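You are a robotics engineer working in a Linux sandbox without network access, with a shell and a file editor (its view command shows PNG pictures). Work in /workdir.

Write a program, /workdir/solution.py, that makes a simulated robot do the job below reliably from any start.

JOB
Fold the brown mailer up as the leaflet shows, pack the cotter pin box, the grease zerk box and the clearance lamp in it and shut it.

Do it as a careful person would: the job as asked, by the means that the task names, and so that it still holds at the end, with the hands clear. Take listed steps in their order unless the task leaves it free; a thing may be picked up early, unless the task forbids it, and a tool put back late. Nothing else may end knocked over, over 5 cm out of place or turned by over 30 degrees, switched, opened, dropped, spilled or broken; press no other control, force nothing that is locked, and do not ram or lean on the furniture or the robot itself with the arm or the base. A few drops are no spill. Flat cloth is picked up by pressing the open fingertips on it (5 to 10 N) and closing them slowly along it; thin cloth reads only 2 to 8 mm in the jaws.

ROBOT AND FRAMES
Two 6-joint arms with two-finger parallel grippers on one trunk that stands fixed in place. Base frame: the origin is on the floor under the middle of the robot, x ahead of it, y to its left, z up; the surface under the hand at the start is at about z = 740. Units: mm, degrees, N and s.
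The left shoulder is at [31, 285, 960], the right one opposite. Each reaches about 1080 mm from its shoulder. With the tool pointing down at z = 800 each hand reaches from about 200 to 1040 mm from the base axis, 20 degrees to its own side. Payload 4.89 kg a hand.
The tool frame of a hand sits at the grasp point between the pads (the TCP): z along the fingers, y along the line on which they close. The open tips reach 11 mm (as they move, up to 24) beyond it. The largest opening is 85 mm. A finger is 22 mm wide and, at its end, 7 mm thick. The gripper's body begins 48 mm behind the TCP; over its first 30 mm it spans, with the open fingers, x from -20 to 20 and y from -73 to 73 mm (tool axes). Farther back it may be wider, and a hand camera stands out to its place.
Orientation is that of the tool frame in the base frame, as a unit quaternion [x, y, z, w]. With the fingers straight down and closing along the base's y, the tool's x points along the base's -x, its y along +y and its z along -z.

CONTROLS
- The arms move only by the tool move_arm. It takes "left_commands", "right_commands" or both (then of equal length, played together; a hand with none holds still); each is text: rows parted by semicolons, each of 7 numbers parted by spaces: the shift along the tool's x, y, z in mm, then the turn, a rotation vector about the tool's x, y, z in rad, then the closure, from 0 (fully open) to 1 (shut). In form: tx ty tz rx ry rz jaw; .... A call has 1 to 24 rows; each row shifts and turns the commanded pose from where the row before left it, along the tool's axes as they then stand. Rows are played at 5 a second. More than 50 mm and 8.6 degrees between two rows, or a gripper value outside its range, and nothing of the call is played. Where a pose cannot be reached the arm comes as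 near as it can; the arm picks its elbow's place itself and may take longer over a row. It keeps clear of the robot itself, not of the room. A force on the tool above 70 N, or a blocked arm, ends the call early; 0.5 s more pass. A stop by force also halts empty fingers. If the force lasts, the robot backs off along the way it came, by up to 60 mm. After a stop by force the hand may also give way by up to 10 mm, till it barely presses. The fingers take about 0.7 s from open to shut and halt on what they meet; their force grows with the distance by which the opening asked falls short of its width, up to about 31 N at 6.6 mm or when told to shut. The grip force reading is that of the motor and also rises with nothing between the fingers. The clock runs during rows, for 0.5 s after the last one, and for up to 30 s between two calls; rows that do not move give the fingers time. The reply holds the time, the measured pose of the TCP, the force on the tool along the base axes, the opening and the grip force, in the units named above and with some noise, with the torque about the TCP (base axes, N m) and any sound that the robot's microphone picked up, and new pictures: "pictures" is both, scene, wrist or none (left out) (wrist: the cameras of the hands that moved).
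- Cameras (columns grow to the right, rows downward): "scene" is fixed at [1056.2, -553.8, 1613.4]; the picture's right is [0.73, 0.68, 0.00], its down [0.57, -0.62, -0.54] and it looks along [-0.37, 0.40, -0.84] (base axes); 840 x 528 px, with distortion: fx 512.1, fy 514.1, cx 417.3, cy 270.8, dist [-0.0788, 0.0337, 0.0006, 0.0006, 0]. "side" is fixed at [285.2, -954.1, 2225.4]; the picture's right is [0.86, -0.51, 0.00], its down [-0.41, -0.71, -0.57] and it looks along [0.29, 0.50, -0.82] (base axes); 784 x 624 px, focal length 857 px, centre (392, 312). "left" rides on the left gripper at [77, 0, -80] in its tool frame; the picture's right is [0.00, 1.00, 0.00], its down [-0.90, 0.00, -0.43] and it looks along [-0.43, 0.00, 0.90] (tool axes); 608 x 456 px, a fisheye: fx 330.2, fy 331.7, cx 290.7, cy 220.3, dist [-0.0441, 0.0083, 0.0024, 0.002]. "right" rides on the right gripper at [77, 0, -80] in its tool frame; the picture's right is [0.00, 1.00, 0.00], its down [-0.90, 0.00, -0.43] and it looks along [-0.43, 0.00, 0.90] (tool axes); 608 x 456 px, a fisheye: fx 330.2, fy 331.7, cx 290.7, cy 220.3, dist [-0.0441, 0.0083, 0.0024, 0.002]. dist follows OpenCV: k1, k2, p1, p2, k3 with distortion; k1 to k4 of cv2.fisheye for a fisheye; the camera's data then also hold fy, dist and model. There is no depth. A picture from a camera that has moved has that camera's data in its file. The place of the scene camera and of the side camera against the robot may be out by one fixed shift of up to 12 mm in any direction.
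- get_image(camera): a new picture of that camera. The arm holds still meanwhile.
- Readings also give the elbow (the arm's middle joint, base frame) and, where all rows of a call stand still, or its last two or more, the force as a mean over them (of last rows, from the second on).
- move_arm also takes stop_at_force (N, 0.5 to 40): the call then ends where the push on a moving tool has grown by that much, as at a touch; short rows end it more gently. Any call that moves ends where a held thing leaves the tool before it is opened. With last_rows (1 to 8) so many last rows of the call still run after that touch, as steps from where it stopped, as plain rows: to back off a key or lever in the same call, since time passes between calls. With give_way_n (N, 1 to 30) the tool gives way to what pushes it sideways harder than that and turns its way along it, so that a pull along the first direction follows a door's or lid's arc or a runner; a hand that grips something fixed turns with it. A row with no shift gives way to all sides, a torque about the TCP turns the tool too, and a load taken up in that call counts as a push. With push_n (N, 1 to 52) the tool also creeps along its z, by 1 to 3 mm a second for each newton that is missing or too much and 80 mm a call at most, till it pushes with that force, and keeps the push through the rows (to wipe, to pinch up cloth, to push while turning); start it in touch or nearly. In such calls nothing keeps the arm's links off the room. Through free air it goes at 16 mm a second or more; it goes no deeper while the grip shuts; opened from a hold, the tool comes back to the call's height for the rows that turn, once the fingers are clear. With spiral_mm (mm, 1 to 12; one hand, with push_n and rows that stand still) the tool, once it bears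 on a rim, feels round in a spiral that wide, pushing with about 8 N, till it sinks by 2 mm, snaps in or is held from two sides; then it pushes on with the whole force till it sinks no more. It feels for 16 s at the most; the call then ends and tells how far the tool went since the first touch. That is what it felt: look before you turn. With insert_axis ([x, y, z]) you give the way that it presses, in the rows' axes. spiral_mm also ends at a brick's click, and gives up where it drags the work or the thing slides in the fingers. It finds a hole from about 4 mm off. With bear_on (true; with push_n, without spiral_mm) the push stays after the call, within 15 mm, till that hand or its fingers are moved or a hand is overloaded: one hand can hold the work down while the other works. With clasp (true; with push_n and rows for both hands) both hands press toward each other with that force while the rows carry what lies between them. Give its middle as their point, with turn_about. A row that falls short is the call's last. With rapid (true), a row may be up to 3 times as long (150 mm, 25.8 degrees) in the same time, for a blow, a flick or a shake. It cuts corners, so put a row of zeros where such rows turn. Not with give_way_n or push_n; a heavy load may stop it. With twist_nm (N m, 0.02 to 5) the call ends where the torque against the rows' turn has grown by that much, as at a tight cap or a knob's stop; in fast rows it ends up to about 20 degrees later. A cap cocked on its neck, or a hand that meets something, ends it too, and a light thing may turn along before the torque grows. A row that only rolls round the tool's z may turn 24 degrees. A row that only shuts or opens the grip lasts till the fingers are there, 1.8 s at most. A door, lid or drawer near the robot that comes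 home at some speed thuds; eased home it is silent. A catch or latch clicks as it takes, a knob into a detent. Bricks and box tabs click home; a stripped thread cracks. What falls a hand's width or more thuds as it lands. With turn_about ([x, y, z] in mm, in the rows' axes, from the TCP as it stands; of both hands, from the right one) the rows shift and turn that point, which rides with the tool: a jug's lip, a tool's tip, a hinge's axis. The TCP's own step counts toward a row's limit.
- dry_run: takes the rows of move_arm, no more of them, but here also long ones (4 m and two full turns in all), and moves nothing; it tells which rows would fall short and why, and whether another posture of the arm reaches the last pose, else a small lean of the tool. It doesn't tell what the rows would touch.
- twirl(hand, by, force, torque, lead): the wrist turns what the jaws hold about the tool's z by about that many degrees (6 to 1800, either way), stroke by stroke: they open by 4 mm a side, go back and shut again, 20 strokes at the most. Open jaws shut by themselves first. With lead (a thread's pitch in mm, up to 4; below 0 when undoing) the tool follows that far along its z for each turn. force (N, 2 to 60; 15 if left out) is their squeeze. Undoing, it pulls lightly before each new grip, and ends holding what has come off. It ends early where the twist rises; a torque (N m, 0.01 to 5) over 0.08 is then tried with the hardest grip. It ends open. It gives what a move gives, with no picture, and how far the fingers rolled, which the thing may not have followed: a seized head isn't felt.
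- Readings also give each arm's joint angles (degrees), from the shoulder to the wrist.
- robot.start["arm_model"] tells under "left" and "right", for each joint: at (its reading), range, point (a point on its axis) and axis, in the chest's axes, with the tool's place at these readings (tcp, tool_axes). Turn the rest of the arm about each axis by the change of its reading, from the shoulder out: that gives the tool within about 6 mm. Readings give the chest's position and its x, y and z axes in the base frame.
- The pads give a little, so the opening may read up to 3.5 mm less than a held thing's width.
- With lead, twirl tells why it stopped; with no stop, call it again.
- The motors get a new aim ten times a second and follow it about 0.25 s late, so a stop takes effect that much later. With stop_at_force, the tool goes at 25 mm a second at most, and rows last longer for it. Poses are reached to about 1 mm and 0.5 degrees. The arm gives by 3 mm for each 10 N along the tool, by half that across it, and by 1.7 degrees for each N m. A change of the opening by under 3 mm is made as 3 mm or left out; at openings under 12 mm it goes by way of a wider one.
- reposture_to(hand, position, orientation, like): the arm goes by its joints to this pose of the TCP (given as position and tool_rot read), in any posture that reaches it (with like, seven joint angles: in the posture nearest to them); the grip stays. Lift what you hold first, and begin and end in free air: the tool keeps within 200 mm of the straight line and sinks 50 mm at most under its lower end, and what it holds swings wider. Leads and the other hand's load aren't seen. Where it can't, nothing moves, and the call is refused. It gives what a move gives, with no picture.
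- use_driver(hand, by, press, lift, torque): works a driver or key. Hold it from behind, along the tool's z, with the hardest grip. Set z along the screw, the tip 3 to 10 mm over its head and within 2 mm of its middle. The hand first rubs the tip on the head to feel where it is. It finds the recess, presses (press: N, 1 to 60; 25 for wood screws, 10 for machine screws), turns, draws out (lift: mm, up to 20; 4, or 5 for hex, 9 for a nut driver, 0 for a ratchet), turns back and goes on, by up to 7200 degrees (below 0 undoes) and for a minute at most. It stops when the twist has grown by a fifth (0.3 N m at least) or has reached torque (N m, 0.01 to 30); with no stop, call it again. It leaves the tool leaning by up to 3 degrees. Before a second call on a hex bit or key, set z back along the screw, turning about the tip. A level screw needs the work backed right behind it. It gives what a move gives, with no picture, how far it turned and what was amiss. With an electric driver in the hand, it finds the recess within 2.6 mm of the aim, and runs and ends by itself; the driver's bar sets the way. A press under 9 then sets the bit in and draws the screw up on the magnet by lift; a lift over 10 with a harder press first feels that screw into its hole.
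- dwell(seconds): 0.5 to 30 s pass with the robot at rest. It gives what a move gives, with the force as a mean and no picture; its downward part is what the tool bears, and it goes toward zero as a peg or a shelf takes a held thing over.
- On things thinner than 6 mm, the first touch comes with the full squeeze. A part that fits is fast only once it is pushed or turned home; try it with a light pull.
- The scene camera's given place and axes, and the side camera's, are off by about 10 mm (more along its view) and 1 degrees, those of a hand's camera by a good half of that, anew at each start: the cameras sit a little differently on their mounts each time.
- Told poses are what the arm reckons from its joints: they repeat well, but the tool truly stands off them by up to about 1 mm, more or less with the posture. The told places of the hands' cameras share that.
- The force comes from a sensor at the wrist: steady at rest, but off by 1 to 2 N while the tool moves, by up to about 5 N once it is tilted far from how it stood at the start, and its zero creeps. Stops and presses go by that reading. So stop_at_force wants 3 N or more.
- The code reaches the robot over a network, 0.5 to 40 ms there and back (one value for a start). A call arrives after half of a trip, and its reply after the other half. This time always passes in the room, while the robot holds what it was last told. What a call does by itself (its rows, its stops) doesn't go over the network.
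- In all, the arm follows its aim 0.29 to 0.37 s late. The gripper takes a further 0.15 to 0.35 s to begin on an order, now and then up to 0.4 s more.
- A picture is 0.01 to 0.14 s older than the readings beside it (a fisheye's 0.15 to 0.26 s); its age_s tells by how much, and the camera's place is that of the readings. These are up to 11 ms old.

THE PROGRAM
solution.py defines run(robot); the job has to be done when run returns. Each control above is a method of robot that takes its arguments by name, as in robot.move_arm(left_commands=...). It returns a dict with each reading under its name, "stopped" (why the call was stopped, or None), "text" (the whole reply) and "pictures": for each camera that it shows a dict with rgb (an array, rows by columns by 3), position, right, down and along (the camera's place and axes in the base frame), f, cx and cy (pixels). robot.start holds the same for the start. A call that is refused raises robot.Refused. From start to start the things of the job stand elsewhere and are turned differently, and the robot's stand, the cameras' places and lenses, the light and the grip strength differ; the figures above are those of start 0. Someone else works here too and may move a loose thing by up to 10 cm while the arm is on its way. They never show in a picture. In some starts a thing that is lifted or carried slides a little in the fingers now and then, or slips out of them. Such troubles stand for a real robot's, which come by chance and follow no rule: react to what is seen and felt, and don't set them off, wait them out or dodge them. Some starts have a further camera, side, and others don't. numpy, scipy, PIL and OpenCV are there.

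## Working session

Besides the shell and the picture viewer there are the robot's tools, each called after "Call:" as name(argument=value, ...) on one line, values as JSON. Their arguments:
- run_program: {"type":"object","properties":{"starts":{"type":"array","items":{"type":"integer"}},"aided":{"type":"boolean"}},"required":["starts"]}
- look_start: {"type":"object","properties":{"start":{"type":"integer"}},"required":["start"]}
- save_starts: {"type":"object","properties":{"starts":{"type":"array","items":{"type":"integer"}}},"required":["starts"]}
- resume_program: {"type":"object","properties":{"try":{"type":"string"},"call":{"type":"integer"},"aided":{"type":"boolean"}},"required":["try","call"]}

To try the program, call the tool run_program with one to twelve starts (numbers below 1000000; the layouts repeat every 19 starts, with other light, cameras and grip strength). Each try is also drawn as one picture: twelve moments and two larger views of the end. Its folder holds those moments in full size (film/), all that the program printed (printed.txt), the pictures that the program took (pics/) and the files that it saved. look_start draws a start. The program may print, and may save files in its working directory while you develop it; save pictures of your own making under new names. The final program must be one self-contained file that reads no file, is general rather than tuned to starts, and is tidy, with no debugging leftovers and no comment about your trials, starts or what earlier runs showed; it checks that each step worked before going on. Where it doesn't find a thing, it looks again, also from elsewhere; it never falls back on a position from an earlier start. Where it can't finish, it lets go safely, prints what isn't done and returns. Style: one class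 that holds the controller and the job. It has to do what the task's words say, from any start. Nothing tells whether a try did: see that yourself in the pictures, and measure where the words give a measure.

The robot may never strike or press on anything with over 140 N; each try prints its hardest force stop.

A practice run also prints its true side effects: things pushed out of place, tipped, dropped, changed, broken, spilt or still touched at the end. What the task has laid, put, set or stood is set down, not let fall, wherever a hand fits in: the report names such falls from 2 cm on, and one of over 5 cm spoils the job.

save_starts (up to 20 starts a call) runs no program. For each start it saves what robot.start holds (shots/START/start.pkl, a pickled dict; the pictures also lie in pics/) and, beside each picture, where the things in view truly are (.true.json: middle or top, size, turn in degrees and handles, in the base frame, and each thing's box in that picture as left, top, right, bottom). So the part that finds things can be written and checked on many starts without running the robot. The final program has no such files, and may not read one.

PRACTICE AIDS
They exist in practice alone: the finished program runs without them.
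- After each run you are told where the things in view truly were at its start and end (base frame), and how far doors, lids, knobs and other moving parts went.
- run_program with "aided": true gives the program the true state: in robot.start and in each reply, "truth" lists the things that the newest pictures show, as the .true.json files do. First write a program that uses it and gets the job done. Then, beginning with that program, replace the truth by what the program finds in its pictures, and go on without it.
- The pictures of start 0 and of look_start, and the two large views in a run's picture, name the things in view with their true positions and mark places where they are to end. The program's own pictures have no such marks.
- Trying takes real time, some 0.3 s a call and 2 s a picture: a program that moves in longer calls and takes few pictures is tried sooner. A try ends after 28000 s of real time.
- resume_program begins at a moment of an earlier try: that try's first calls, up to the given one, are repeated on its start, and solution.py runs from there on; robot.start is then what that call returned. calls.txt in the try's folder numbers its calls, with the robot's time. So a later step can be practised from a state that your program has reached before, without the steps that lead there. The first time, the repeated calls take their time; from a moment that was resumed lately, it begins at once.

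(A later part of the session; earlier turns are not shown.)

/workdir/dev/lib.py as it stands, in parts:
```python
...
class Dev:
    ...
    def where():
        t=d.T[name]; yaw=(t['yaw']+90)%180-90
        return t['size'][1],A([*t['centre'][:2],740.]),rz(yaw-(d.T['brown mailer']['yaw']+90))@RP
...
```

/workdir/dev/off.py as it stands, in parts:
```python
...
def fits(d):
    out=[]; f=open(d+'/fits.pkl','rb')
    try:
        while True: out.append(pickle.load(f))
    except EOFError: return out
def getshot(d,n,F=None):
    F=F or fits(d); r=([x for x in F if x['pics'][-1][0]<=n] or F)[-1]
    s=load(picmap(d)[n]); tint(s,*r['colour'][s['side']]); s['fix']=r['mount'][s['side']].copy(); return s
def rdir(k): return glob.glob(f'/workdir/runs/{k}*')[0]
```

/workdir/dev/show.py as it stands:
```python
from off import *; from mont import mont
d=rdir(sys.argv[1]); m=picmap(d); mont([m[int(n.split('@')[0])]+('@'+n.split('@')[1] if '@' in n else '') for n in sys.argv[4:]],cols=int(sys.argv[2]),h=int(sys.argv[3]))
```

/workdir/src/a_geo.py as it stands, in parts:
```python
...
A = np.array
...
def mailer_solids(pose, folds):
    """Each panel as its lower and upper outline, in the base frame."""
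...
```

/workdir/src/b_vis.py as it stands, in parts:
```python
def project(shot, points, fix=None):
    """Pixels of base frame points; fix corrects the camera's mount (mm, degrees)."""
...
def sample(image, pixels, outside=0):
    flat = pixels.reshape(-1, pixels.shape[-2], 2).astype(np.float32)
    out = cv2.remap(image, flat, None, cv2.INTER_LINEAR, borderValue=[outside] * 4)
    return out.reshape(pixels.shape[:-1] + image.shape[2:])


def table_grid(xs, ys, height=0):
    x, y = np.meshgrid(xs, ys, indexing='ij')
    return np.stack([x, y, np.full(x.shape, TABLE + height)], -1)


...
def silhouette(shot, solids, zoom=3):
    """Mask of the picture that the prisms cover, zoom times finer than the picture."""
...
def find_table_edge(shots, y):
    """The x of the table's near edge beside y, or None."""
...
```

Call:
run_program(starts=[0,1,2,5,6,9], aided=true)

```text
start 0: the program ran to its end; ended at 676 s after 370 calls; force stops 0; side effects: none; picture: runs/043_start0/film.png
truly, at the start (base frame, mm): brown mailer middle [724.0, -106.0, 741.0], turned -109.0 degrees; cotter pin box middle [826.0, 193.0, 748.0], turned 156.0 degrees; brown mailer inside top [728.0, -107.0, 743.0], turned -109.0 degrees; grease zerk box middle [671.0, 125.0, 748.0], turned -108.0 degrees; clearance lamp middle [847.0, -507.0, 748.0], turned 140.0 degrees; brown mailer right inner wall middle [653.0, -308.0, 741.0], turned to 0.0 degrees (shut 90.0, open 0.0); brown mailer right wall top middle [666.0, -271.0, 741.0], turned to 0.0 degrees (shut 90.0, open 0.0); brown mailer left front ear middle [678.0, 38.0, 741.0], turned to -0.0 degrees (shut 90.0, open 0.0); brown mailer left inner wall middle [795.0, 96.0, 741.0], turned to 0.0 degrees (shut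 90.0, open 0.0); brown mailer left wall top middle [782.0, 59.0, 741.0], turned to 0.0 degrees (shut 90.0, open 0.0); brown mailer right outer wall middle [679.0, -233.0, 741.0], turned to -0.0 degrees (shut 90.0, open 0.0); brown mailer left outer wall middle [769.0, 22.0, 741.0], turned to -0.0 degrees (shut 90.0, open 0.0); brown mailer right back ear middle [770.0, -250.0, 741.0], turned to 0.0 degrees (shut 90.0, open 0.0); brown mailer right front ear middle [598.0, -189.0, 741.0], turned to -0.0 degrees (shut 90.0, open 0.0); brown mailer front wall middle [637.0, -75.0, 741.0], turned to 0.0 degrees (shut 90.0, open 0.0); brown mailer right lid wing middle [860.0, -275.0, 741.0], turned to 0.0 degrees (shut 90.0, open 0.0)
truly, at the end (base frame, mm): brown mailer middle [614.0, -62.0, 741.0], turned -88.0 degrees; cotter pin box middle [619.0, -9.0, 751.0], turned -179.0 degrees; grease zerk box middle [621.0, -119.0, 751.0], turned -178.0 degrees; clearance lamp middle [615.0, -65.0, 751.0], turned -178.0 degrees; brown mailer left wall top middle [611.0, 33.0, 815.0], turned to 90.3 degrees (shut 90.0, open 0.0); brown mailer right wall top middle [617.0, -157.0, 814.0], turned to 92.7 degrees (shut 90.0, open 0.0); brown mailer left outer wall middle [611.0, 36.0, 778.0], turned to 89.6 degrees (shut 90.0, open 0.0); brown mailer left lid wing middle [613.0, 23.0, 785.0], turned to 93.5 degrees (shut 90.0, open 0.0); brown mailer left front ear middle [579.0, 32.0, 777.0], turned to 89.5 degrees (shut 90.0, open 0.0); brown mailer right outer wall middle [618.0, -161.0, 778.0], turned to 89.6 degrees (shut 90.0, open 0.0); brown mailer right front ear middle [586.0, -158.0, 777.0], turned to 89.5 degrees (shut 90.0, open 0.0); brown mailer right lid wing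 middle [619.0, -147.0, 785.0], turned to 94.3 degrees (shut 90.0, open 0.0); brown mailer left inner wall middle [611.0, 29.0, 779.0], turned to 89.1 degrees (shut 90.0, open 0.0); brown mailer right inner wall middle [617.0, -154.0, 778.0], turned to 86.7 degrees (shut 90.0, open 0.0); brown mailer left back ear middle [641.0, 34.0, 776.0], turned to 89.5 degrees (shut 90.0, open 0.0); brown mailer right back ear middle [648.0, -156.0, 776.0], turned to 89.5 degrees (shut 90.0, open 0.0)
truly, parts that move: brown mailer right inner wall turns from 90 (shut) to 0 (open) degrees: 0 at the start, 0 to 109.3 on the way, 86.7 at the end; brown mailer right wall top turns from 90 (shut) to 0 (open) degrees: 0 at the start, 0 to 92.9 on the way, 92.7 at the end; brown mailer left front ear turns from 90 (shut) to 0 (open) degrees: -0 at the start, -18.2 to 153.3 on the way, 89.5 at the end; brown mailer left inner wall turns from 90 (shut) to 0 (open) degrees: 0 at the start, 0 to 108.5 on the way, 89.1 at the end; brown mailer left wall top turns from 90 (shut) to 0 (open) degrees: 0 at the start, -0.6 to 98.4 on the way, 90.3 at the end; brown mailer right outer wall turns from 90 (shut) to 0 (open) degrees: -0 at the start, -0 to 90.4 on the way, 89.6 at the end; brown mailer left outer wall turns from 90 (shut) to 0 (open) degrees: -0 at the start, -0 to 90.4 on the way, 89.6 at the end; brown mailer right back ear turns from 90 (shut) to 0 (open) degrees: 0 at the start, -22.9 to 156.2 on the way, 89.5 at the end
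DONE 370

start 1: the program ran to its end; ended at 686 s after 370 calls; force stops 0; side effects: none; picture: runs/043_start1/film.png
truly, at the start (base frame, mm): brown mailer middle [714.0, -47.0, 741.0], turned -32.0 degrees; cotter pin box middle [735.0, 398.0, 748.0], turned -164.0 degrees; brown mailer inside top [716.0, -44.0, 743.0], turned -32.0 degrees; grease zerk box middle [878.0, 323.0, 748.0], turned 158.0 degrees; clearance lamp middle [712.0, -295.0, 748.0], turned 44.0 degrees; brown mailer front wall middle [665.0, -126.0, 741.0], turned to 0.0 degrees (shut 90.0, open 0.0); brown mailer right front ear middle [768.0, -188.0, 741.0], turned to -0.0 degrees (shut 90.0, open 0.0); brown mailer left inner wall middle [532.0, 65.0, 741.0], turned to 0.0 degrees (shut 90.0, open 0.0); brown mailer left back ear middle [660.0, 94.0, 741.0], turned to 0.0 degrees (shut 90.0, open 0.0); brown mailer left lid wing middle [713.0, 169.0, 741.0], turned to 0.0 degrees (shut 90.0, open 0.0); brown mailer left wall top middle [565.0, 44.0, 741.0], turned to 0.0 degrees (shut 90.0, open 0.0); brown mailer left front ear middle [564.0, -62.0, 741.0], turned to -0.0 degrees (shut 90.0, open 0.0); brown mailer left outer wall middle [599.0, 24.0, 741.0], turned to -0.0 degrees (shut 90.0, open 0.0); brown mailer right outer wall middle [829.0, -118.0, 741.0], turned to -0.0 degrees (shut 90.0, open 0.0); brown mailer right wall top middle [863.0, -139.0, 741.0], turned to 0.0 degrees (shut 90.0, open 0.0); brown mailer right inner wall middle [896.0, -160.0, 741.0], turned to 0.0 degrees (shut 90.0, open 0.0)
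truly, at the end (base frame, mm): brown mailer middle [587.0, 33.0, 741.0], turned -82.0 degrees; cotter pin box middle [587.0, 87.0, 751.0], turned -173.0 degrees; brown mailer inside top [591.0, 34.0, 743.0], turned -82.0 degrees; grease zerk box middle [597.0, -23.0, 751.0], turned -173.0 degrees; clearance lamp middle [593.0, 30.0, 751.0], turned 7.0 degrees; brown mailer right wall top middle [600.0, -61.0, 814.0], turned to 93.7 degrees (shut 90.0, open 0.0); brown mailer left wall top middle [575.0, 128.0, 814.0], turned to 90.6 degrees (shut 90.0, open 0.0); brown mailer right lid wing middle [595.0, -51.0, 797.0], turned to 96.3 degrees (shut 90.0, open 0.0); brown mailer left lid wing middle [573.0, 118.0, 797.0], turned to 92.9 degrees (shut 90.0, open 0.0); brown mailer right front ear middle [568.0, -65.0, 777.0], turned to 89.5 degrees (shut 90.0, open 0.0); brown mailer right outer wall middle [600.0, -65.0, 778.0], turned to 89.6 degrees (shut 90.0, open 0.0); brown mailer left outer wall middle [574.0, 131.0, 778.0], turned to 89.6 degrees (shut 90.0, open 0.0); brown mailer left front ear middle [543.0, 123.0, 777.0], turned to 89.5 degrees (shut 90.0, open 0.0); brown mailer right inner wall middle [599.0, -57.0, 778.0], turned to 85.8 degrees (shut 90.0, open 0.0); brown mailer left inner wall middle [575.0, 124.0, 778.0], turned to 88.8 degrees (shut 90.0, open 0.0); brown mailer right back ear middle [630.0, -57.0, 776.0], turned to 89.5 degrees (shut 90.0, open 0.0)
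truly, parts that move: brown mailer front wall turns from 90 (shut) to 0 (open) degrees: 0 at the start, -4.9 to 145 on the way, 89.3 at the end; brown mailer right front ear turns from 90 (shut) to 0 (open) degrees: -0 at the start, -19.2 to 154.1 on the way, 89.5 at the end; brown mailer left inner wall turns from 90 (shut) to 0 (open) degrees: 0 at the start, 0 to 108.5 on the way, 88.8 at the end; brown mailer left back ear turns from 90 (shut) to 0 (open) degrees: 0 at the start, -22.5 to 157.4 on the way, 89.5 at the end; brown mailer left lid wing turns from 90 (shut) to 0 (open) degrees: 0 at the start, 0 to 162.3 on the way, 92.9 at the end; brown mailer left wall top turns from 90 (shut) to 0 (open) degrees: 0 at the start, -0.6 to 98.4 on the way, 90.6 at the end; brown mailer left front ear turns from 90 (shut) to 0 (open) degrees: -0 at the start, -19.2 to 154.5 on the way, 89.5 at the end; brown mailer left outer wall turns from 90 (shut) to 0 (open) degrees: -0 at the start, -0.2 to 90.4 on the way, 89.6 at the end
FAILED shutting the lid 369 the lid panel does not stay folded ['<lambda>', 'persist']

start 2: the program ran to its end; ended at 672 s after 350 calls; force stops 0; side effects: none; picture: runs/043_start2/film.png
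truly, at the start (base frame, mm): brown mailer middle [676.0, 27.0, 741.0], turned -56.0 degrees; cotter pin box middle [853.0, 310.0, 748.0], turned -54.0 degrees; brown mailer inside top [679.0, 29.0, 743.0], turned -56.0 degrees; grease zerk box middle [792.0, 478.0, 748.0], turned -173.0 degrees; clearance lamp middle [677.0, -259.0, 748.0], turned -44.0 degrees; brown mailer left inner wall middle [556.0, 205.0, 741.0], turned to 0.0 degrees (shut 90.0, open 0.0); brown mailer left wall top middle [578.0, 172.0, 741.0], turned to 0.0 degrees (shut 90.0, open 0.0); brown mailer left back ear middle [685.0, 178.0, 741.0], turned to 0.0 degrees (shut 90.0, open 0.0); brown mailer left outer wall middle [600.0, 139.0, 741.0], turned to -0.0 degrees (shut 90.0, open 0.0); brown mailer right front ear middle [667.0, -124.0, 741.0], turned to -0.0 degrees (shut 90.0, open 0.0); brown mailer left lid wing middle [765.0, 225.0, 741.0], turned to 0.0 degrees (shut 90.0, open 0.0); brown mailer front wall middle [599.0, -25.0, 741.0], turned to -0.0 degrees (shut 90.0, open 0.0); brown mailer left front ear middle [533.0, 76.0, 741.0], turned to -0.0 degrees (shut 90.0, open 0.0); brown mailer right outer wall middle [751.0, -85.0, 741.0], turned to -0.0 degrees (shut 90.0, open 0.0); brown mailer right wall top middle [773.0, -118.0, 741.0], turned to 0.0 degrees (shut 90.0, open 0.0); brown mailer right inner wall middle [795.0, -150.0, 741.0], turned to 0.0 degrees (shut 90.0, open 0.0)
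truly, at the end (base frame, mm): brown mailer middle [613.0, 33.0, 741.0], turned -85.0 degrees; cotter pin box middle [619.0, 85.0, 751.0], turned 4.0 degrees; brown mailer inside top [617.0, 34.0, 743.0], turned -85.0 degrees; grease zerk box middle [623.0, -26.0, 751.0], turned -177.0 degrees; clearance lamp middle [618.0, 28.0, 751.0], turned 4.0 degrees; brown mailer left wall top middle [605.0, 128.0, 814.0], turned to 93.1 degrees (shut 90.0, open 0.0); brown mailer right wall top middle [621.0, -62.0, 814.0], turned to 94.5 degrees (shut 90.0, open 0.0); brown mailer left lid wing middle [603.0, 118.0, 797.0], turned to 93.4 degrees (shut 90.0, open 0.0); brown mailer right lid wing middle [617.0, -51.0, 797.0], turned to 95.5 degrees (shut 90.0, open 0.0); brown mailer left outer wall middle [605.0, 132.0, 778.0], turned to 89.6 degrees (shut 90.0, open 0.0); brown mailer left front ear middle [574.0, 126.0, 777.0], turned to 89.5 degrees (shut 90.0, open 0.0); brown mailer right outer wall middle [621.0, -65.0, 778.0], turned to 89.7 degrees (shut 90.0, open 0.0); brown mailer right front ear middle [589.0, -64.0, 777.0], turned to 89.5 degrees (shut 90.0, open 0.0); brown mailer left inner wall middle [606.0, 124.0, 778.0], turned to 86.4 degrees (shut 90.0, open 0.0); brown mailer left back ear middle [636.0, 131.0, 776.0], turned to 89.5 degrees (shut 90.0, open 0.0); brown mailer lid middle [614.0, 33.0, 824.0], turned to 79.3 degrees (shut 90.0, open 0.0)
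truly, parts that move: brown mailer left inner wall turns from 90 (shut) to 0 (open) degrees: 0 at the start, 0 to 108.9 on the way, 86.4 at the end; brown mailer left wall top turns from 90 (shut) to 0 (open) degrees: 0 at the start, -0.6 to 99.3 on the way, 93.1 at the end; brown mailer left back ear turns from 90 (shut) to 0 (open) degrees: 0 at the start, -20.5 to 159.8 on the way, 89.5 at the end; brown mailer left outer wall turns from 90 (shut) to 0 (open) degrees: -0 at the start, -0.1 to 90.4 on the way, 89.6 at the end; brown mailer right front ear turns from 90 (shut) to 0 (open) degrees: -0 at the start, -18.1 to 155.3 on the way, 89.5 at the end; brown mailer left lid wing turns from 90 (shut) to 0 (open) degrees: 0 at the start, 0 to 163.2 on the way, 93.4 at the end; brown mailer front wall turns from 90 (shut) to 0 (open) degrees: -0 at the start, -4.6 to 144.5 on the way, 89.4 at the end; brown mailer left front ear turns from 90 (shut) to 0 (open) degrees: -0 at the start, -18.1 to 153 on the way, 89.5 at the end
DONE 350

start 5: the program ran to its end; ended at 692 s after 360 calls; force stops 0; side effects: none; picture: runs/043_start5/film.png
truly, at the start (base frame, mm): brown mailer middle [809.0, 108.0, 741.0], turned 149.0 degrees; cotter pin box middle [682.0, 420.0, 748.0], turned -31.0 degrees; brown mailer inside top [807.0, 105.0, 743.0], turned 149.0 degrees; grease zerk box middle [953.0, 337.0, 748.0], turned -37.0 degrees; clearance lamp middle [779.0, -241.0, 748.0], turned -29.0 degrees; brown mailer tuck flap middle [670.0, -126.0, 741.0], turned to -0.0 degrees (shut 90.0, open 0.0); brown mailer right lid wing middle [617.0, 8.0, 741.0], turned to 0.0 degrees (shut 90.0, open 0.0); brown mailer right inner wall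 middle [625.0, 218.0, 741.0], turned to 0.0 degrees (shut 90.0, open 0.0); brown mailer lid middle [715.0, -50.0, 741.0], turned to -0.0 degrees (shut 90.0, open 0.0); brown mailer right wall top middle [659.0, 198.0, 741.0], turned to 0.0 degrees (shut 90.0, open 0.0); brown mailer right front ear middle [753.0, 248.0, 741.0], turned to -0.0 degrees (shut 90.0, open 0.0); brown mailer right back ear middle [659.0, 91.0, 741.0], turned to 0.0 degrees (shut 90.0, open 0.0); brown mailer right outer wall middle [693.0, 177.0, 741.0], turned to -0.0 degrees (shut 90.0, open 0.0); brown mailer back wall middle [761.0, 28.0, 741.0], turned to -0.0 degrees (shut 90.0, open 0.0); brown mailer left lid wing middle [813.0, -108.0, 741.0], turned to 0.0 degrees (shut 90.0, open 0.0)
truly, at the end (base frame, mm): brown mailer middle [625.0, 57.0, 741.0], turned -88.0 degrees; cotter pin box middle [626.0, 110.0, 751.0], turned 2.0 degrees; brown mailer inside top [629.0, 57.0, 743.0], turned -88.0 degrees; grease zerk box middle [630.0, 1.0, 751.0], turned 1.0 degrees; clearance lamp middle [631.0, 55.0, 751.0], turned 2.0 degrees; brown mailer right wall top middle [628.0, -38.0, 814.0], turned to 93.0 degrees (shut 90.0, open 0.0); brown mailer left wall top middle [622.0, 152.0, 814.0], turned to 91.6 degrees (shut 90.0, open 0.0); brown mailer right outer wall middle [629.0, -41.0, 778.0], turned to 89.6 degrees (shut 90.0, open 0.0); brown mailer right lid wing middle [629.0, -27.0, 786.0], turned to 95.9 degrees (shut 90.0, open 0.0); brown mailer left lid wing middle [624.0, 142.0, 786.0], turned to 94.1 degrees (shut 90.0, open 0.0); brown mailer right front ear middle [597.0, -39.0, 777.0], turned to 89.5 degrees (shut 90.0, open 0.0); brown mailer left outer wall middle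 [622.0, 156.0, 778.0], turned to 89.6 degrees (shut 90.0, open 0.0); brown mailer left front ear middle [591.0, 151.0, 777.0], turned to 89.5 degrees (shut 90.0, open 0.0); brown mailer right inner wall middle [628.0, -34.0, 778.0], turned to 86.4 degrees (shut 90.0, open 0.0); brown mailer left inner wall middle [623.0, 149.0, 778.0], turned to 87.8 degrees (shut 90.0, open 0.0); brown mailer right back ear middle [659.0, -37.0, 776.0], turned to 89.5 degrees (shut 90.0, open 0.0)
truly, parts that move: brown mailer tuck flap turns from 90 (shut) to 0 (open) degrees: -0 at the start, -0 to 114.5 on the way, 89.5 at the end; brown mailer right lid wing turns from 90 (shut) to 0 (open) degrees: 0 at the start, 0 to 167.3 on the way, 95.9 at the end; brown mailer right inner wall turns from 90 (shut) to 0 (open) degrees: 0 at the start, 0 to 109.7 on the way, 86.4 at the end; brown mailer lid turns from 90 (shut) to 0 (open) degrees: -0 at the start, -9.2 to 90.2 on the way, 90.2 at the end; brown mailer right wall top turns from 90 (shut) to 0 (open) degrees: 0 at the start, -0.1 to 93.2 on the way, 93 at the end; brown mailer right front ear turns from 90 (shut) to 0 (open) degrees: -0 at the start, -16.9 to 155.3 on the way, 89.5 at the end; brown mailer right back ear turns from 90 (shut) to 0 (open) degrees: 0 at the start, -20.7 to 156.6 on the way, 89.5 at the end; brown mailer right outer wall turns from 90 (shut) to 0 (open) degrees: -0 at the start, -0 to 90.4 on the way, 89.6 at the end
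DONE 360

start 6: the program ran to its end; ended at 48 s after 39 calls; force stops 0; side effects: none; picture: runs/043_start6/film.png
truly, at the start (base frame, mm): brown mailer middle [601.0, 14.0, 741.0], turned -109.0 degrees; cotter pin box middle [846.0, 347.0, 748.0], turned 67.0 degrees; brown mailer inside top [605.0, 12.0, 743.0], turned -109.0 degrees; grease zerk box middle [563.0, 270.0, 748.0], turned 14.0 degrees; clearance lamp middle [763.0, -427.0, 748.0], turned 5.0 degrees; brown mailer right inner wall middle [533.0, -189.0, 741.0], turned to 0.0 degrees (shut 90.0, open 0.0); brown mailer right wall top middle [545.0, -152.0, 741.0], turned to 0.0 degrees (shut 90.0, open 0.0); brown mailer left inner wall middle [669.0, 217.0, 741.0], turned to 0.0 degrees (shut 90.0, open 0.0); brown mailer right outer wall middle [558.0, -114.0, 741.0], turned to -0.0 degrees (shut 90.0, open 0.0); brown mailer right back ear middle [649.0, -129.0, 741.0], turned to 0.0 degrees (shut 90.0, open 0.0); brown mailer left wall top middle [657.0, 179.0, 741.0], turned to 0.0 degrees (shut 90.0, open 0.0); brown mailer left outer wall middle [644.0, 142.0, 741.0], turned to -0.0 degrees (shut 90.0, open 0.0); brown mailer left front ear middle [552.0, 157.0, 741.0], turned to -0.0 degrees (shut 90.0, open 0.0); brown mailer right lid wing middle [739.0, -153.0, 741.0], turned to 0.0 degrees (shut 90.0, open 0.0); brown mailer right front ear middle [476.0, -71.0, 741.0], turned to -0.0 degrees (shut 90.0, open 0.0); brown mailer left back ear middle [726.0, 98.0, 741.0], turned to 0.0 degrees (shut 90.0, open 0.0)
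truly, at the end (base frame, mm): brown mailer middle [579.0, 18.0, 742.0], turned -93.0 degrees; cotter pin box middle [846.0, 347.0, 748.0], turned 67.0 degrees; brown mailer inside top [583.0, 18.0, 743.0], turned -93.0 degrees; grease zerk box middle [619.0, 337.0, 748.0], turned -2.0 degrees; clearance lamp middle [763.0, -427.0, 748.0], turned 5.0 degrees; brown mailer right inner wall middle [567.0, -195.0, 741.0], turned to 0.0 degrees (shut 90.0, open 0.0); brown mailer left inner wall middle [592.0, 232.0, 742.0], turned to 0.0 degrees (shut 90.0, open 0.0); brown mailer right wall top middle [569.0, -156.0, 742.0], turned to -0.0 degrees (shut 90.0, open 0.0); brown mailer left front ear middle [495.0, 144.0, 742.0], turned to 0.0 degrees (shut 90.0, open 0.0); brown mailer left wall top middle [590.0, 193.0, 742.0], turned to -0.0 degrees (shut 90.0, open 0.0); brown mailer right front ear middle [481.0, -96.0, 742.0], turned to 0.0 degrees (shut 90.0, open 0.0); brown mailer left outer wall middle [587.0, 153.0, 742.0], turned to 0.0 degrees (shut 90.0, open 0.0); brown mailer right outer wall middle [571.0, -117.0, 742.0], turned to 0.0 degrees (shut 90.0, open 0.0); brown mailer right back ear middle [664.0, -107.0, 742.0], turned to 0.0 degrees (shut 90.0, open 0.0); brown mailer left back ear middle [678.0, 133.0, 742.0], turned to 0.0 degrees (shut 90.0, open 0.0); brown mailer front wall middle [487.0, 24.0, 742.0], turned to 0.0 degrees (shut 90.0, open 0.0)
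truly, parts that move: brown mailer right inner wall turns from 90 (shut) to 0 (open) degrees: 0 at the start, 0 to 0 on the way, 0 at the end; brown mailer right wall top turns from 90 (shut) to 0 (open) degrees: 0 at the start, 0 to 0 on the way, -0 at the end; brown mailer left inner wall turns from 90 (shut) to 0 (open) degrees: 0 at the start, 0 to 0.1 on the way, 0 at the end; brown mailer right outer wall turns from 90 (shut) to 0 (open) degrees: -0 at the start, -0 to -0 on the way, 0 at the end; brown mailer right back ear turns from 90 (shut) to 0 (open) degrees: 0 at the start, 0 to 0 on the way, 0 at the end; brown mailer left wall top turns from 90 (shut) to 0 (open) degrees: 0 at the start, -0.1 to 0 on the way, -0 at the end; brown mailer left outer wall turns from 90 (shut) to 0 (open) degrees: -0 at the start, -0 to -0 on the way, 0 at the end; brown mailer left front ear turns from 90 (shut) to 0 (open) degrees: -0 at the start, -0 to -0 on the way, 0 at the end
FAILED laying the blank out 38 the mailer does not look as it should ['lay_out', 'slide_to', 'inspect', 'expect', 'expect']

start 9: the program ran to its end; ended at 650 s after 335 calls; force stops 0; side effects: none; picture: runs/043_start9/film.png
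truly, at the start (base frame, mm): brown mailer middle [683.0, 23.0, 741.0], turned -93.0 degrees; cotter pin box middle [894.0, 235.0, 748.0], turned -47.0 degrees; brown mailer inside top [687.0, 23.0, 743.0], turned -93.0 degrees; grease zerk box middle [662.0, 358.0, 748.0], turned 2.0 degrees; clearance lamp middle [660.0, -393.0, 748.0], turned 71.0 degrees; brown mailer left inner wall middle [694.0, 237.0, 741.0], turned to 0.0 degrees (shut 90.0, open 0.0); brown mailer left wall top middle [692.0, 198.0, 741.0], turned to 0.0 degrees (shut 90.0, open 0.0); brown mailer left front ear middle [597.0, 148.0, 741.0], turned to -0.0 degrees (shut 90.0, open 0.0); brown mailer left outer wall middle [690.0, 158.0, 741.0], turned to -0.0 degrees (shut 90.0, open 0.0); brown mailer left back ear middle [780.0, 139.0, 741.0], turned to 0.0 degrees (shut 90.0, open 0.0); brown mailer right inner wall middle [672.0, -191.0, 741.0], turned to 0.0 degrees (shut 90.0, open 0.0); brown mailer front wall middle [590.0, 28.0, 741.0], turned to 0.0 degrees (shut 90.0, open 0.0); brown mailer right wall top middle [674.0, -151.0, 741.0], turned to 0.0 degrees (shut 90.0, open 0.0); brown mailer right outer wall middle [676.0, -112.0, 741.0], turned to -0.0 degrees (shut 90.0, open 0.0); brown mailer right front ear middle [585.0, -92.0, 741.0], turned to -0.0 degrees (shut 90.0, open 0.0); brown mailer back wall middle [776.0, 19.0, 741.0], turned to -0.0 degrees (shut 90.0, open 0.0)
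truly, at the end (base frame, mm): brown mailer middle [617.0, 17.0, 741.0], turned -85.0 degrees; cotter pin box middle [618.0, 72.0, 751.0], turned 6.0 degrees; brown mailer inside top [621.0, 17.0, 743.0], turned -85.0 degrees; grease zerk box middle [628.0, -41.0, 751.0], turned 6.0 degrees; brown mailer right wall top middle [625.0, -78.0, 814.0], turned to 91.3 degrees (shut 90.0, open 0.0); brown mailer left wall top middle [608.0, 111.0, 814.0], turned to 92.8 degrees (shut 90.0, open 0.0); brown mailer right lid wing middle [621.0, -68.0, 797.0], turned to 94.4 degrees (shut 90.0, open 0.0); brown mailer left lid wing middle [606.0, 101.0, 797.0], turned to 93.4 degrees (shut 90.0, open 0.0); brown mailer right outer wall middle [626.0, -81.0, 778.0], turned to 89.6 degrees (shut 90.0, open 0.0); brown mailer left outer wall middle [608.0, 115.0, 778.0], turned to 89.6 degrees (shut 90.0, open 0.0); brown mailer right front ear middle [594.0, -81.0, 777.0], turned to 89.5 degrees (shut 90.0, open 0.0); brown mailer left front ear middle [577.0, 108.0, 777.0], turned to 89.5 degrees (shut 90.0, open 0.0); brown mailer left inner wall middle [608.0, 108.0, 778.0], turned to 86.6 degrees (shut 90.0, open 0.0); brown mailer left back ear middle [638.0, 114.0, 776.0], turned to 89.5 degrees (shut 90.0, open 0.0); brown mailer lid middle [618.0, 17.0, 824.0], turned to 79.3 degrees (shut 90.0, open 0.0); brown mailer tuck flap middle [564.0, 12.0, 800.0], turned to 98.9 degrees (shut 90.0, open 0.0)
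truly, parts that move: brown mailer left inner wall turns from 90 (shut) to 0 (open) degrees: 0 at the start, 0 to 108.1 on the way, 86.6 at the end; brown mailer left wall top turns from 90 (shut) to 0 (open) degrees: 0 at the start, -0.6 to 98.7 on the way, 92.8 at the end; brown mailer left front ear turns from 90 (shut) to 0 (open) degrees: -0 at the start, -16.1 to 153.1 on the way, 89.5 at the end; brown mailer left outer wall turns from 90 (shut) to 0 (open) degrees: -0 at the start, -0.1 to 90.3 on the way, 89.6 at the end; brown mailer left back ear turns from 90 (shut) to 0 (open) degrees: 0 at the start, -21.2 to 156.3 on the way, 89.5 at the end; brown mailer right inner wall turns from 90 (shut) to 0 (open) degrees: 0 at the start, 0 to 109.4 on the way, 88.1 at the end; brown mailer front wall turns from 90 (shut) to 0 (open) degrees: 0 at the start, -5 to 143.7 on the way, 89.5 at the end; brown mailer right wall top turns from 90 (shut) to 0 (open) degrees: 0 at the start, 0 to 91.5 on the way, 91.3 at the end
DONE 335
```

```bash
cd /workdir; for k in 0 5 2 9 1; do echo start $k; awk '/== 8/{f=1} f' runs/043_start$k/log.txt | grep -v "look/wait" | cut -c1-170; done; grep -h -E "heard" -B1 runs/043*/log.txt | grep -v "^--" | grep -v heard | cut -c1-100 | awk '{print $3}' | sort | uniq -c
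```

```text
start 0
# == 8 shutting the lid call 357
358 t647 persist/shut_lid l [702.1 -10.1 798.8] F[-1.2 -0.7  1.1] w0.0 f25.1
359 t651 persist/shut_lid r [678.6 -49.5 968.6] F[ 0.5 -0.1 -0.1] w62.7 f0.2
360 t657 persist/shut_lid r [613.  -51.6 862.4] F[-1.1 -1.2  4.7] w63.2 f3.4
361 t659 persist/shut_lid r [607.3 -51.8 854.4] F[ 0.6 -0.5  1.7] w62.7 f2.3
      >> stopped in row 6 (right hand): the held thing left the tool; the commanded pose is now the measured one
362 t662 persist/shut_lid r [602.8 -51.2 850.9] F[-1.3  1.   8.3] w63.7 f6.1
363 t664 persist/shut_lid r [599.3 -51.8 850.3] F[ 1.6 -0.3  2.8] w62.1 f1.0
      >> stopped in row 7 (right hand): the held thing left the tool; the commanded pose is now the measured one
364 t666 persist/shut_lid r [595.  -51.6 840.8] F[2.6 0.2 3.9] w62.1 f1.3
365 t668 persist/shut_lid r [594.4 -51.8 929.7] F[0.6 0.2 0.2] w61.6 f0.0
366 t671 persist/shut_lid l [688.4 195.1 902.3] F[-1.4 -1.1  0.5] w0.0 f25.3
367 t674 inspect/park l [ 572.6  161.6 1016.4] F[-1.2  0.2 -0.5] w0.0 f24.9 | r [ 584.9 -289.1 1016.8] F[0.3 1.  0.2] w0.0 f24.9
# 370 loc ok [613.4 -62.5 -87.6] 0.89 err [-0.6 -0.5  0.4] Li90/?
start 5
# == 8 shutting the lid call 348
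349 t663 persist/shut_lid l [712.2 111.3 798.7] F[ 2.1 -2.2 -0.1] w0.0 f34.5
350 t668 persist/shut_lid r [688.3  70.7 967.1] F[1.1 0.5 0.6] w61.6 f0.3
351 t673 persist/shut_lid r [621.1  68.2 862.2] F[-3.1  0.4  7.1] w63.7 f6.2
352 t676 persist/shut_lid r [610.9  67.7 850.3] F[ 1.2 -0.4  0. ] w61.9 f0.1
      >> stopped in row 13 (right hand): the held thing left the tool; the commanded pose is now the measured one
353 t678 persist/shut_lid r [612.9  68.6 850.5] F[-0.9 -1.1  6.1] w62.4 f3.4
354 t682 persist/shut_lid r [605.9  68.5 841.7] F[-0.2  0.2  4.3] w61.9 f0.6
355 t683 persist/shut_lid r [605.1  68.6 930. ] F[-0.1  0.6  0.1] w61.6 f0.2
356 t686 persist/shut_lid l [697.5 316.  903.9] F[ 2.1 -2.  -0.5] w0.0 f34.4
357 t690 inspect/park l [ 580.8  282.  1016.5] F[ 1.4 -0.9  0.2] w0.0 f34.5 | r [ 596.1 -168.6 1016.6] F[1.3 0.7 0.4] w0.0 f30.7
# 360 loc ok [626.2  57.7 -87.9] 0.95 err [1.2 0.7 0.1] Li90/?
start 2
# == 8 shutting the lid call 336
337 t643 persist/shut_lid l [705.5  89.7 797.8] F[-3.5 -0.2 -4.2] w0.0 f29.3
338 t648 persist/shut_lid r [683.6  49.5 967.2] F[-0.5 -0.3 -0.9] w61.9 f0.1
339 t654 persist/shut_lid r [615.8  44.5 863. ] F[-3.5  0.6  8. ] w63.8 f5.0
340 t658 persist/shut_lid r [606.2  43.9 851.6] F[0.2 0.6 2.1] w62.3 f0.7
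      >> stopped in row 14 (right hand): the held thing left the tool; the commanded pose is now the measured one
341 t659 persist/shut_lid r [609.   44.3 851.6] F[-1.6 -1.4  8.1] w63.8 f6.2
342 t660 persist/shut_lid r [606.3  44.5 852.9] F[-0.3 -0.3 -1.3] w61.9 f0.6
      >> stopped in row 6 (right hand): the held thing left the tool; the commanded pose is now the measured one
343 t664 persist/shut_lid r [602.8  43.9 842.6] F[ 2.5 -0.1  4. ] w63.8 f2.5
344 t665 persist/shut_lid r [601.2  43.7 900.5] F[-0.3 -0.8 -2.4] w61.9 f0.1
      >> stopped in row 3 (right hand): the held thing left the tool; the commanded pose is now the measured one
345 t666 persist/shut_lid r [600.9  43.9 930. ] F[-0.9 -0.2 -2. ] w61.9 f0.1
346 t668 persist/shut_lid l [683.3 294.  903.5] F[-3.7 -0.6 -3.7] w0.0 f28.7
347 t671 inspect/park l [ 568.7  254.3 1017.1] F[-0.6 -0.2 -0.8] w0.0 f28.9 | r [ 600.1 -193.9 1017.1] F[-0.1  0.8  1.2] w0.0 f28.9
# 350 loc ok [613.   33.2 -85.1] 0.87 err [-0.   0.2 -0.1] Li90/79
start 9
# == 8 shutting the lid call 323
324 t621 persist/shut_lid l [710.3  76.9 798.2] F[ 2.2 -1.3  0.3] w0.0 f27.6
325 t626 persist/shut_lid r [688.5  35.4 968.2] F[-0.1  0.4  0.8] w62.4 f0.0
326 t632 persist/shut_lid r [620.9  30.3 861.6] F[-1.1  0.5  3.4] w63.2 f1.9
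327 t637 persist/shut_lid r [612.2  29.4 851.8] F[-2.4 -0.7  9. ] w63.2 f6.5
328 t640 persist/shut_lid r [606.4  28.5 848.8] F[ 0.7 -0.3  2.2] w61.6 f0.5
      >> stopped in row 11 (right hand): the held thing left the tool; the commanded pose is now the measured one
329 t642 persist/shut_lid r [607.3  28.6 843.4] F[3.4 0.6 6.5] w63.2 f2.5
330 t643 persist/shut_lid r [605.8  28.4 929.8] F[-0.2  0.3 -0.1] w61.3 f0.0
331 t645 persist/shut_lid l [685.1 280.7 904. ] F[ 2.3 -0.4 -0.2] w0.0 f27.4
332 t648 inspect/park l [ 571.1  239.2 1017.3] F[ 2.2 -0.5  0.2] w0.0 f26.9 | r [ 608.3 -209.1 1016.7] F[ 0.5 -0.4 -0.7] w0.0 f27.5
# 335 loc ok [616.9  16.9 -84.2] 0.82 err [-0.1 -0.1  0.8] Li90/?
start 1
# == 8 shutting the lid call 335
336 t612 persist/shut_lid l [698.5  92.7 799.7] F[ 1.6  3.  -2.5] w0.0 f25.2
337 t616 persist/shut_lid r [678.2  52.7 968.3] F[-1.2 -0.1 -0.1] w61.9 f0.0
338 t622 persist/shut_lid r [611.7  46.2 862.7] F[-2.5 -0.8  5.8] w63.6 f3.9
339 t625 persist/shut_lid r [601.   45.5 850.8] F[-0.5 -0.7  1.9] w61.9 f0.3
      >> stopped in row 14 (right hand): the held thing left the tool; the commanded pose is now the measured one
340 t626 persist/shut_lid r [603.7  45.5 850.6] F[-2.7 -1.7  7.1] w63.6 f4.2
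341 t628 persist/shut_lid r [601.8  45.4 851.8] F[-1.4  0.3  0. ] w61.9 f0.6
      >> stopped in row 3 (right hand): the held thing left the tool; the commanded pose is now the measured one
342 t631 persist/shut_lid r [596.9  45.7 843.3] F[3.  0.8 5.2] w63.9 f1.8
343 t632 persist/shut_lid r [594.8  45.1 930.2] F[-0.8  0.4 -0.5] w61.9 f0.0
344 t635 persist/shut_lid l [670.6 297.3 903. ] F[ 1.1  2.4 -2.7] w0.0 f25.4
345 t638 inspect/park l [ 558.3  255.7 1017.1] F[-0.4  0.4 -1.7] w0.0 f25.0 | r [ 600.5 -191.9 1016.9] F[-1.3  0.4  0.1] w0.0 f25.2
# 348 loc ok [609.   35.7 -84.3] 0.78 err [-1.   1.7 -0.3] Li80/?
349 t643 persist/shut_lid l [683.3  94.2 798.5] F[ 1.2  2.8 -2.9] w0.0 f24.4
350 t648 persist/shut_lid r [584.5  46.  849.4] F[-1.5  0.3  0.2] w61.9 f0.0
351 t650 persist/shut_lid r [586.5  45.3 848.4] F[-0.8  0.  -0.4] w61.9 f0.0
352 t654 persist/shut_lid r [580.1  45.5 843.3] F[2.8 1.4 5. ] w64.3 f2.1
353 t655 persist/shut_lid r [578.5  44.5 930.4] F[-0.4  0.4 -0.7] w61.9 f0.0
354 t658 persist/shut_lid l [654.9 297.9 903.7] F[ 1.   2.4 -2.6] w0.0 f25.1
355 t661 inspect/park l [ 541.2  255.3 1016.8] F[-0.8  1.  -1.5] w0.0 f24.7 | r [ 586.2 -193.  1017.2] F[-0.9  0.5 -0.4] w0.0 f25.2
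# 358 loc ok [598.2  36.1 -83.8] 0.82 err [-0.8  2.1  0.2] Li80/?
359 t666 persist/shut_lid l [672.1  95.8 798.7] F[ 1.2  2.8 -3. ] w0.0 f25.2
360 t671 persist/shut_lid r [575.8  45.9 853.1] F[-4.1 -1.2  9.4] w63.6 f3.0
361 t672 persist/shut_lid r [577.   46.3 849. ] F[-0.7  0.8  4.2] w62.9 f0.8
362 t677 persist/shut_lid r [570.8  45.5 843.2] F[1.4 0.1 6.5] w63.6 f2.5
363 t678 persist/shut_lid r [569.1  45.2 908.8] F[-0.7 -0.1 -0.4] w61.2 f0.0
      >> stopped in row 3 (right hand): the held thing left the tool; the commanded pose is now the measured one
364 t679 persist/shut_lid r [568.5  45.  929.2] F[-0.8 -0.4 -0.3] w61.2 f0.1
365 t681 persist/shut_lid l [642.2 298.3 905. ] F[ 1.1  2.4 -2.9] w0.0 f24.8
366 t684 inspect/park l [ 529.7  254.5 1018.1] F[-0.6  1.  -1.7] w0.0 f24.9 | r [ 577.6 -192.7 1017.2] F[-1.5  0.3 -1.2] w0.0 f21.9
# 369 loc ok [586.4  34.7 -82.3] 0.81 err [-0.6  1.7 -0.3] Li80/?
     10 close/roll_side
```

```bash
cd /workdir; grep "^# " runs/043_start6/log.txt | cut -c1-140; cd dev; python3 show.py 043_start6 2 400 32 33 37 38
```

```text
# == 0 laying the blank out call 0
# 4 loc FAIL None 0.00  
# 8 loc ok [ 594.6    9.9 -108.6] 0.84 err [-6.4 -4.1  0.4] 
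# 12 spot grease 9 [-234.8 -110.9   34.2] err [ 1.2 -2.2  1.7] z0
# 16 spot grease 11 [-240.9 -102.4   35.3] err [11.2  0.9  2.8] z0
# 20 lowered 0.6
# 27 loc ok [ 594.3    9.3 -108.6] 0.86 err [-6.7 -4.7  0.4] 
# goal [567.5  10.  -90. ] edge 482.5 leaflet 998.0
# 34 loc FAIL [ 594.3    9.3 -108.6] 0.07 err [ 15.3  -8.7 -15.6] 
# 38 loc FAIL [ 594.3    9.3 -108.6] 0.08 err [ 15.3  -8.7 -15.6] 
# EXPECT the mailer does not look as it shouldTraceback (most recent call last):
  File "/workdir/dev/show.py", line 2, in <module>
    d=rdir(sys.argv[1]); m=picmap(d); mont([m[int(n.split('@')[0])]+('@'+n.split('@')[1] if '@' in n else '') for n in sys.argv[4:]],cols=int(sys.argv[2]),h=int(sys.argv[3]))
                                            ~^^^^^^^^^^^^^^^^^^^^^^
KeyError: 32
```

```bash
cd /workdir/dev; python3 show.py 043_start6 2 400 3 4 33 34
```

```text
(no output)
```

View /workdir/v/a.png

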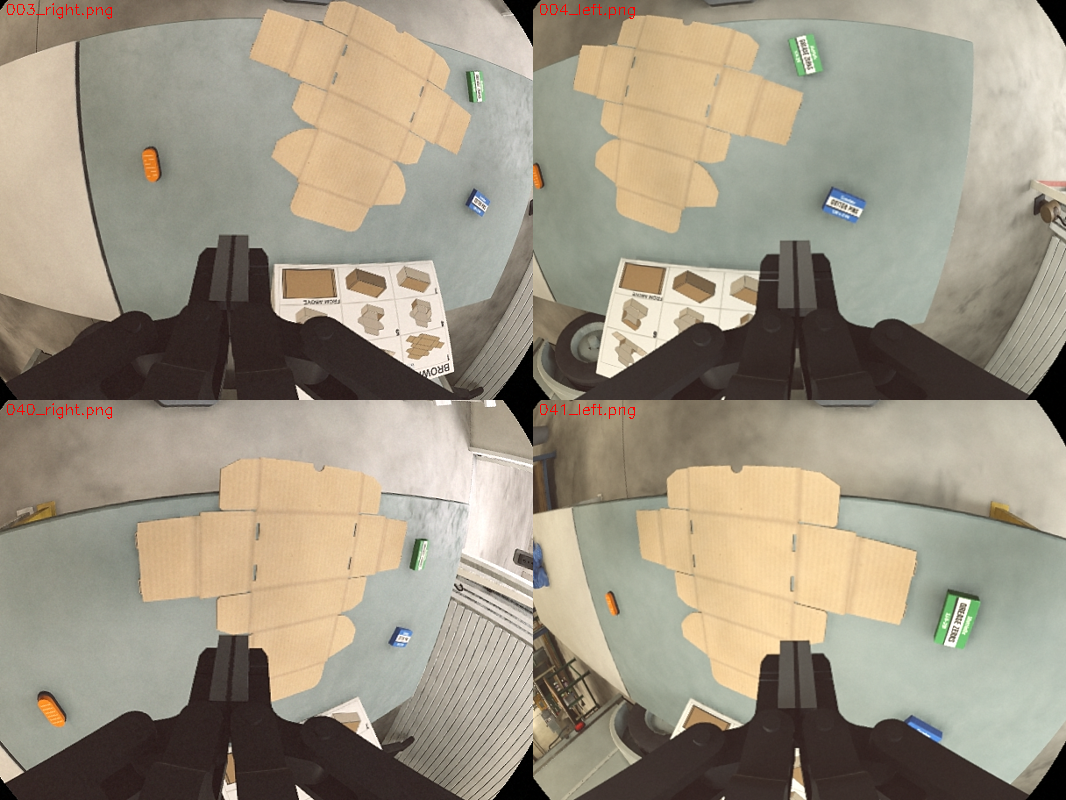

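```bash
cd /workdir/dev; cat > /tmp/m.py <<'E'
import sys; sys.path.insert(0,'/workdir/dev')
from off import *
d=rdir(sys.argv[1]); F=fits(d); ims=[]
for n in map(int,sys.argv[2:]):
    s=getshot(d,n,F); im=np.ascontiguousarray(s['rgb'][...,::-1])//2
    im[s['card']>0,2]=255; im[s['bare']>0,1]=200; ims.append(im)
    h=s['hue']-F[0]['colour'][s['side']][0]; 
    print(n,F[0]['colour'][s['side']],[ (h[r,c],s['light'][r,c]) for r,c in ((150,330),(20,100),(200,30),(30,450))])
cv2.imwrite('/workdir/v/a.png',cv2.resize(np.vstack([np.hstack(ims[i:i+2]) for i in range(0,len(ims),2)]),None,fx=.7,fy=.7))
E
python3 /tmp/m.py 043_start6 3 4 33 34
```

```text
3 (array([-0.02, -0.04], dtype=float32), np.float32(167.07391)) [(array([ 0.03, -0.04], dtype=float32), np.float32(160.31102)), (array([ 0.13, -0.11], dtype=float32), np.float32(137.23718)), (array([ 0.1 , -0.09], dtype=float32), np.float32(208.94476)), (array([ 0.13, -0.13], dtype=float32), np.float32(204.65927))]
4 (array([-0.05, -0.08], dtype=float32), np.float32(162.60681)) [(array([-0.  ,  0.01], dtype=float32), np.float32(162.54079)), (array([ 0.13, -0.1 ], dtype=float32), np.float32(110.20582)), (array([ 0.02, -0.04], dtype=float32), np.float32(147.32498)), (array([ 0.08, -0.01], dtype=float32), np.float32(198.29416))]
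33 (array([-0.02, -0.04], dtype=float32), np.float32(167.07391)) [(array([ 0.18, -0.2 ], dtype=float32), np.float32(220.75677)), (array([ 0.1 , -0.08], dtype=float32), np.float32(147.77669)), (array([ 0.01, -0.06], dtype=float32), np.float32(143.17657)), (array([ 0.06, -0.  ], dtype=float32), np.float32(216.60231))]
34 (array([-0.05, -0.08], dtype=float32), np.float32(162.60681)) [(array([ 0.18, -0.18], dtype=float32), np.float32(244.48538)), (array([ 0.13, -0.12], dtype=float32), np.float32(157.68117)), (array([ 0.11, -0.08], dtype=float32), np.float32(221.66808)), (array([ 0.08, -0.02], dtype=float32), np.float32(182.05379))]
```

View /workdir/v/a.png

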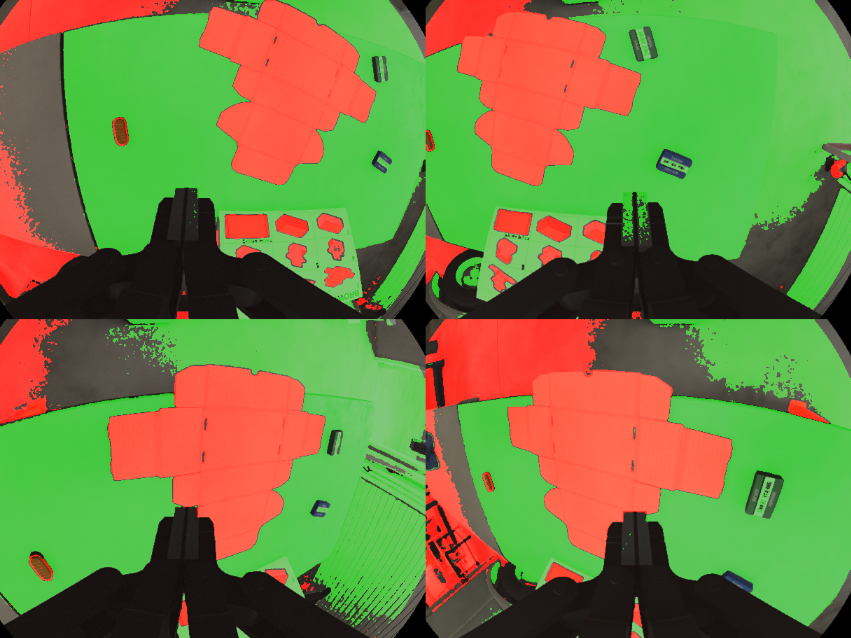

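```bash
cd /workdir/dev; cat > /tmp/m2.py <<'E'
import sys; sys.path.insert(0,'/workdir/dev')
from off import *
def edge2(shots,y):
    xs=np.arange(400,700.); ys=y+np.concatenate([np.arange(-420,-160,5),np.arange(160,420,5)])
    steps=[]
    for shot in shots:
        pixels=project(shot,table_grid(xs,ys))
        look=sample(np.dstack([shot['hue'],0.5*np.log(shot['light']+6)]),pixels)
        step=np.linalg.norm(look[6:]-look[:-6],axis=-1)
        ok=(sample(shot['bare'],pixels)[6:]>.5)|True
        vis=sample(np.ones_like(shot['seen']),pixels)[:-6]>.99
        steps.append(np.where(vis,step,np.nan))
    return xs[3:-3],np.nanmedian(np.hstack(steps),1)
import warnings; warnings.simplefilter('ignore')
for run in sorted(glob.glob('/workdir/runs/03[56]*')+glob.glob('/workdir/runs/043*')):
    F=fits(run); w=[]
    for r in F:
        if r['true'][0] is None or r['step'].startswith('shut'): continue
        for n,_ in r['pics'][:2]:
            if len(w)>24 and n%3: continue
            s=getshot(run,n,F); m=cv2.erode(silhouette(s,mailer_solids(r['true'][0],{**r['before'][1],**r['true'][1]}),1),np.ones((9,9)))>0
            m&=s['seen']>0
            if m.sum()>500: w.append(np.percentile(s['warm'][m],(5,50,95)))
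    w=A(w); sh=[getshot(run,n,F) for n,_ in F[0]['pics']]
    xs,st=edge2(sh,0); i=np.nanargmax(st); far=np.nanmax(st[i+12:]); near=np.nanmax(st[:max(i-12,1)])
    print(run[-12:],'flat',w[0],w[1],'min5 %.2f max95 %.2f'%(w[:,0].min(),w[:,2].max()),'edge',find_table_edge(sh,0),xs[i],'%.3f far %.3f near %.3f'%(st[i],far,near),[find_table_edge([s],0) for s in sh])
E
python3 /tmp/m2.py
```

```text
/035_start12 flat [0.34 0.36 0.39] [0.35 0.38 0.4 ] min5 -0.09 max95 0.62 edge 487.5 491.0 0.073 far 0.008 near 0.009 [np.float64(490.5), np.float64(485.5)]
/036_start14 flat [0.34 0.37 0.4 ] [0.37 0.39 0.41] min5 0.08 max95 0.63 edge 483.5 490.0 0.075 far 0.013 near 0.011 [np.float64(489.5), np.float64(483.5)]
s/036_start3 flat [0.34 0.37 0.42] [0.37 0.39 0.44] min5 0.31 max95 0.57 edge 539.5 543.0 0.089 far 0.009 near 0.007 [np.float64(538.5), np.float64(539.5)]
s/036_start7 flat [0.33 0.35 0.39] [0.34 0.37 0.41] min5 -0.00 max95 0.83 edge 490.5 490.0 0.061 far 0.010 near 0.014 [np.float64(490.5), None]
s/043_start0 flat [0.34 0.36 0.39] [0.36 0.38 0.41] min5 0.05 max95 0.63 edge 534.5 539.0 0.086 far 0.010 near 0.011 [np.float64(537.5), np.float64(533.5)]
s/043_start1 flat [0.32 0.35 0.37] [0.34 0.36 0.38] min5 0.02 max95 0.68 edge 538.5 543.0 0.082 far 0.011 near 0.007 [np.float64(539.5), None]
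s/043_start2 flat [0.33 0.35 0.37] [0.35 0.37 0.39] min5 0.03 max95 0.77 edge 536.5 541.0 0.073 far 0.007 near 0.008 [np.float64(540.5), np.float64(536.5)]
s/043_start5 flat [0.31 0.33 0.35] [0.34 0.36 0.38] min5 0.00 max95 0.66 edge 540.5 538.0 0.068 far 0.009 near 0.008 [np.float64(540.5), None]
s/043_start6 flat [0.34 0.37 0.39] [0.36 0.38 0.4 ] min5 0.33 max95 0.40 edge 482.0 484.0 0.075 far 0.010 near 0.009 [np.float64(482.0), None]
s/043_start9 flat [0.31 0.34 0.36] [0.34 0.36 0.37] min5 0.02 max95 0.66 edge 542.5 540.0 0.063 far 0.016 near 0.009 [np.float64(540.5), np.float64(543.0)]
```

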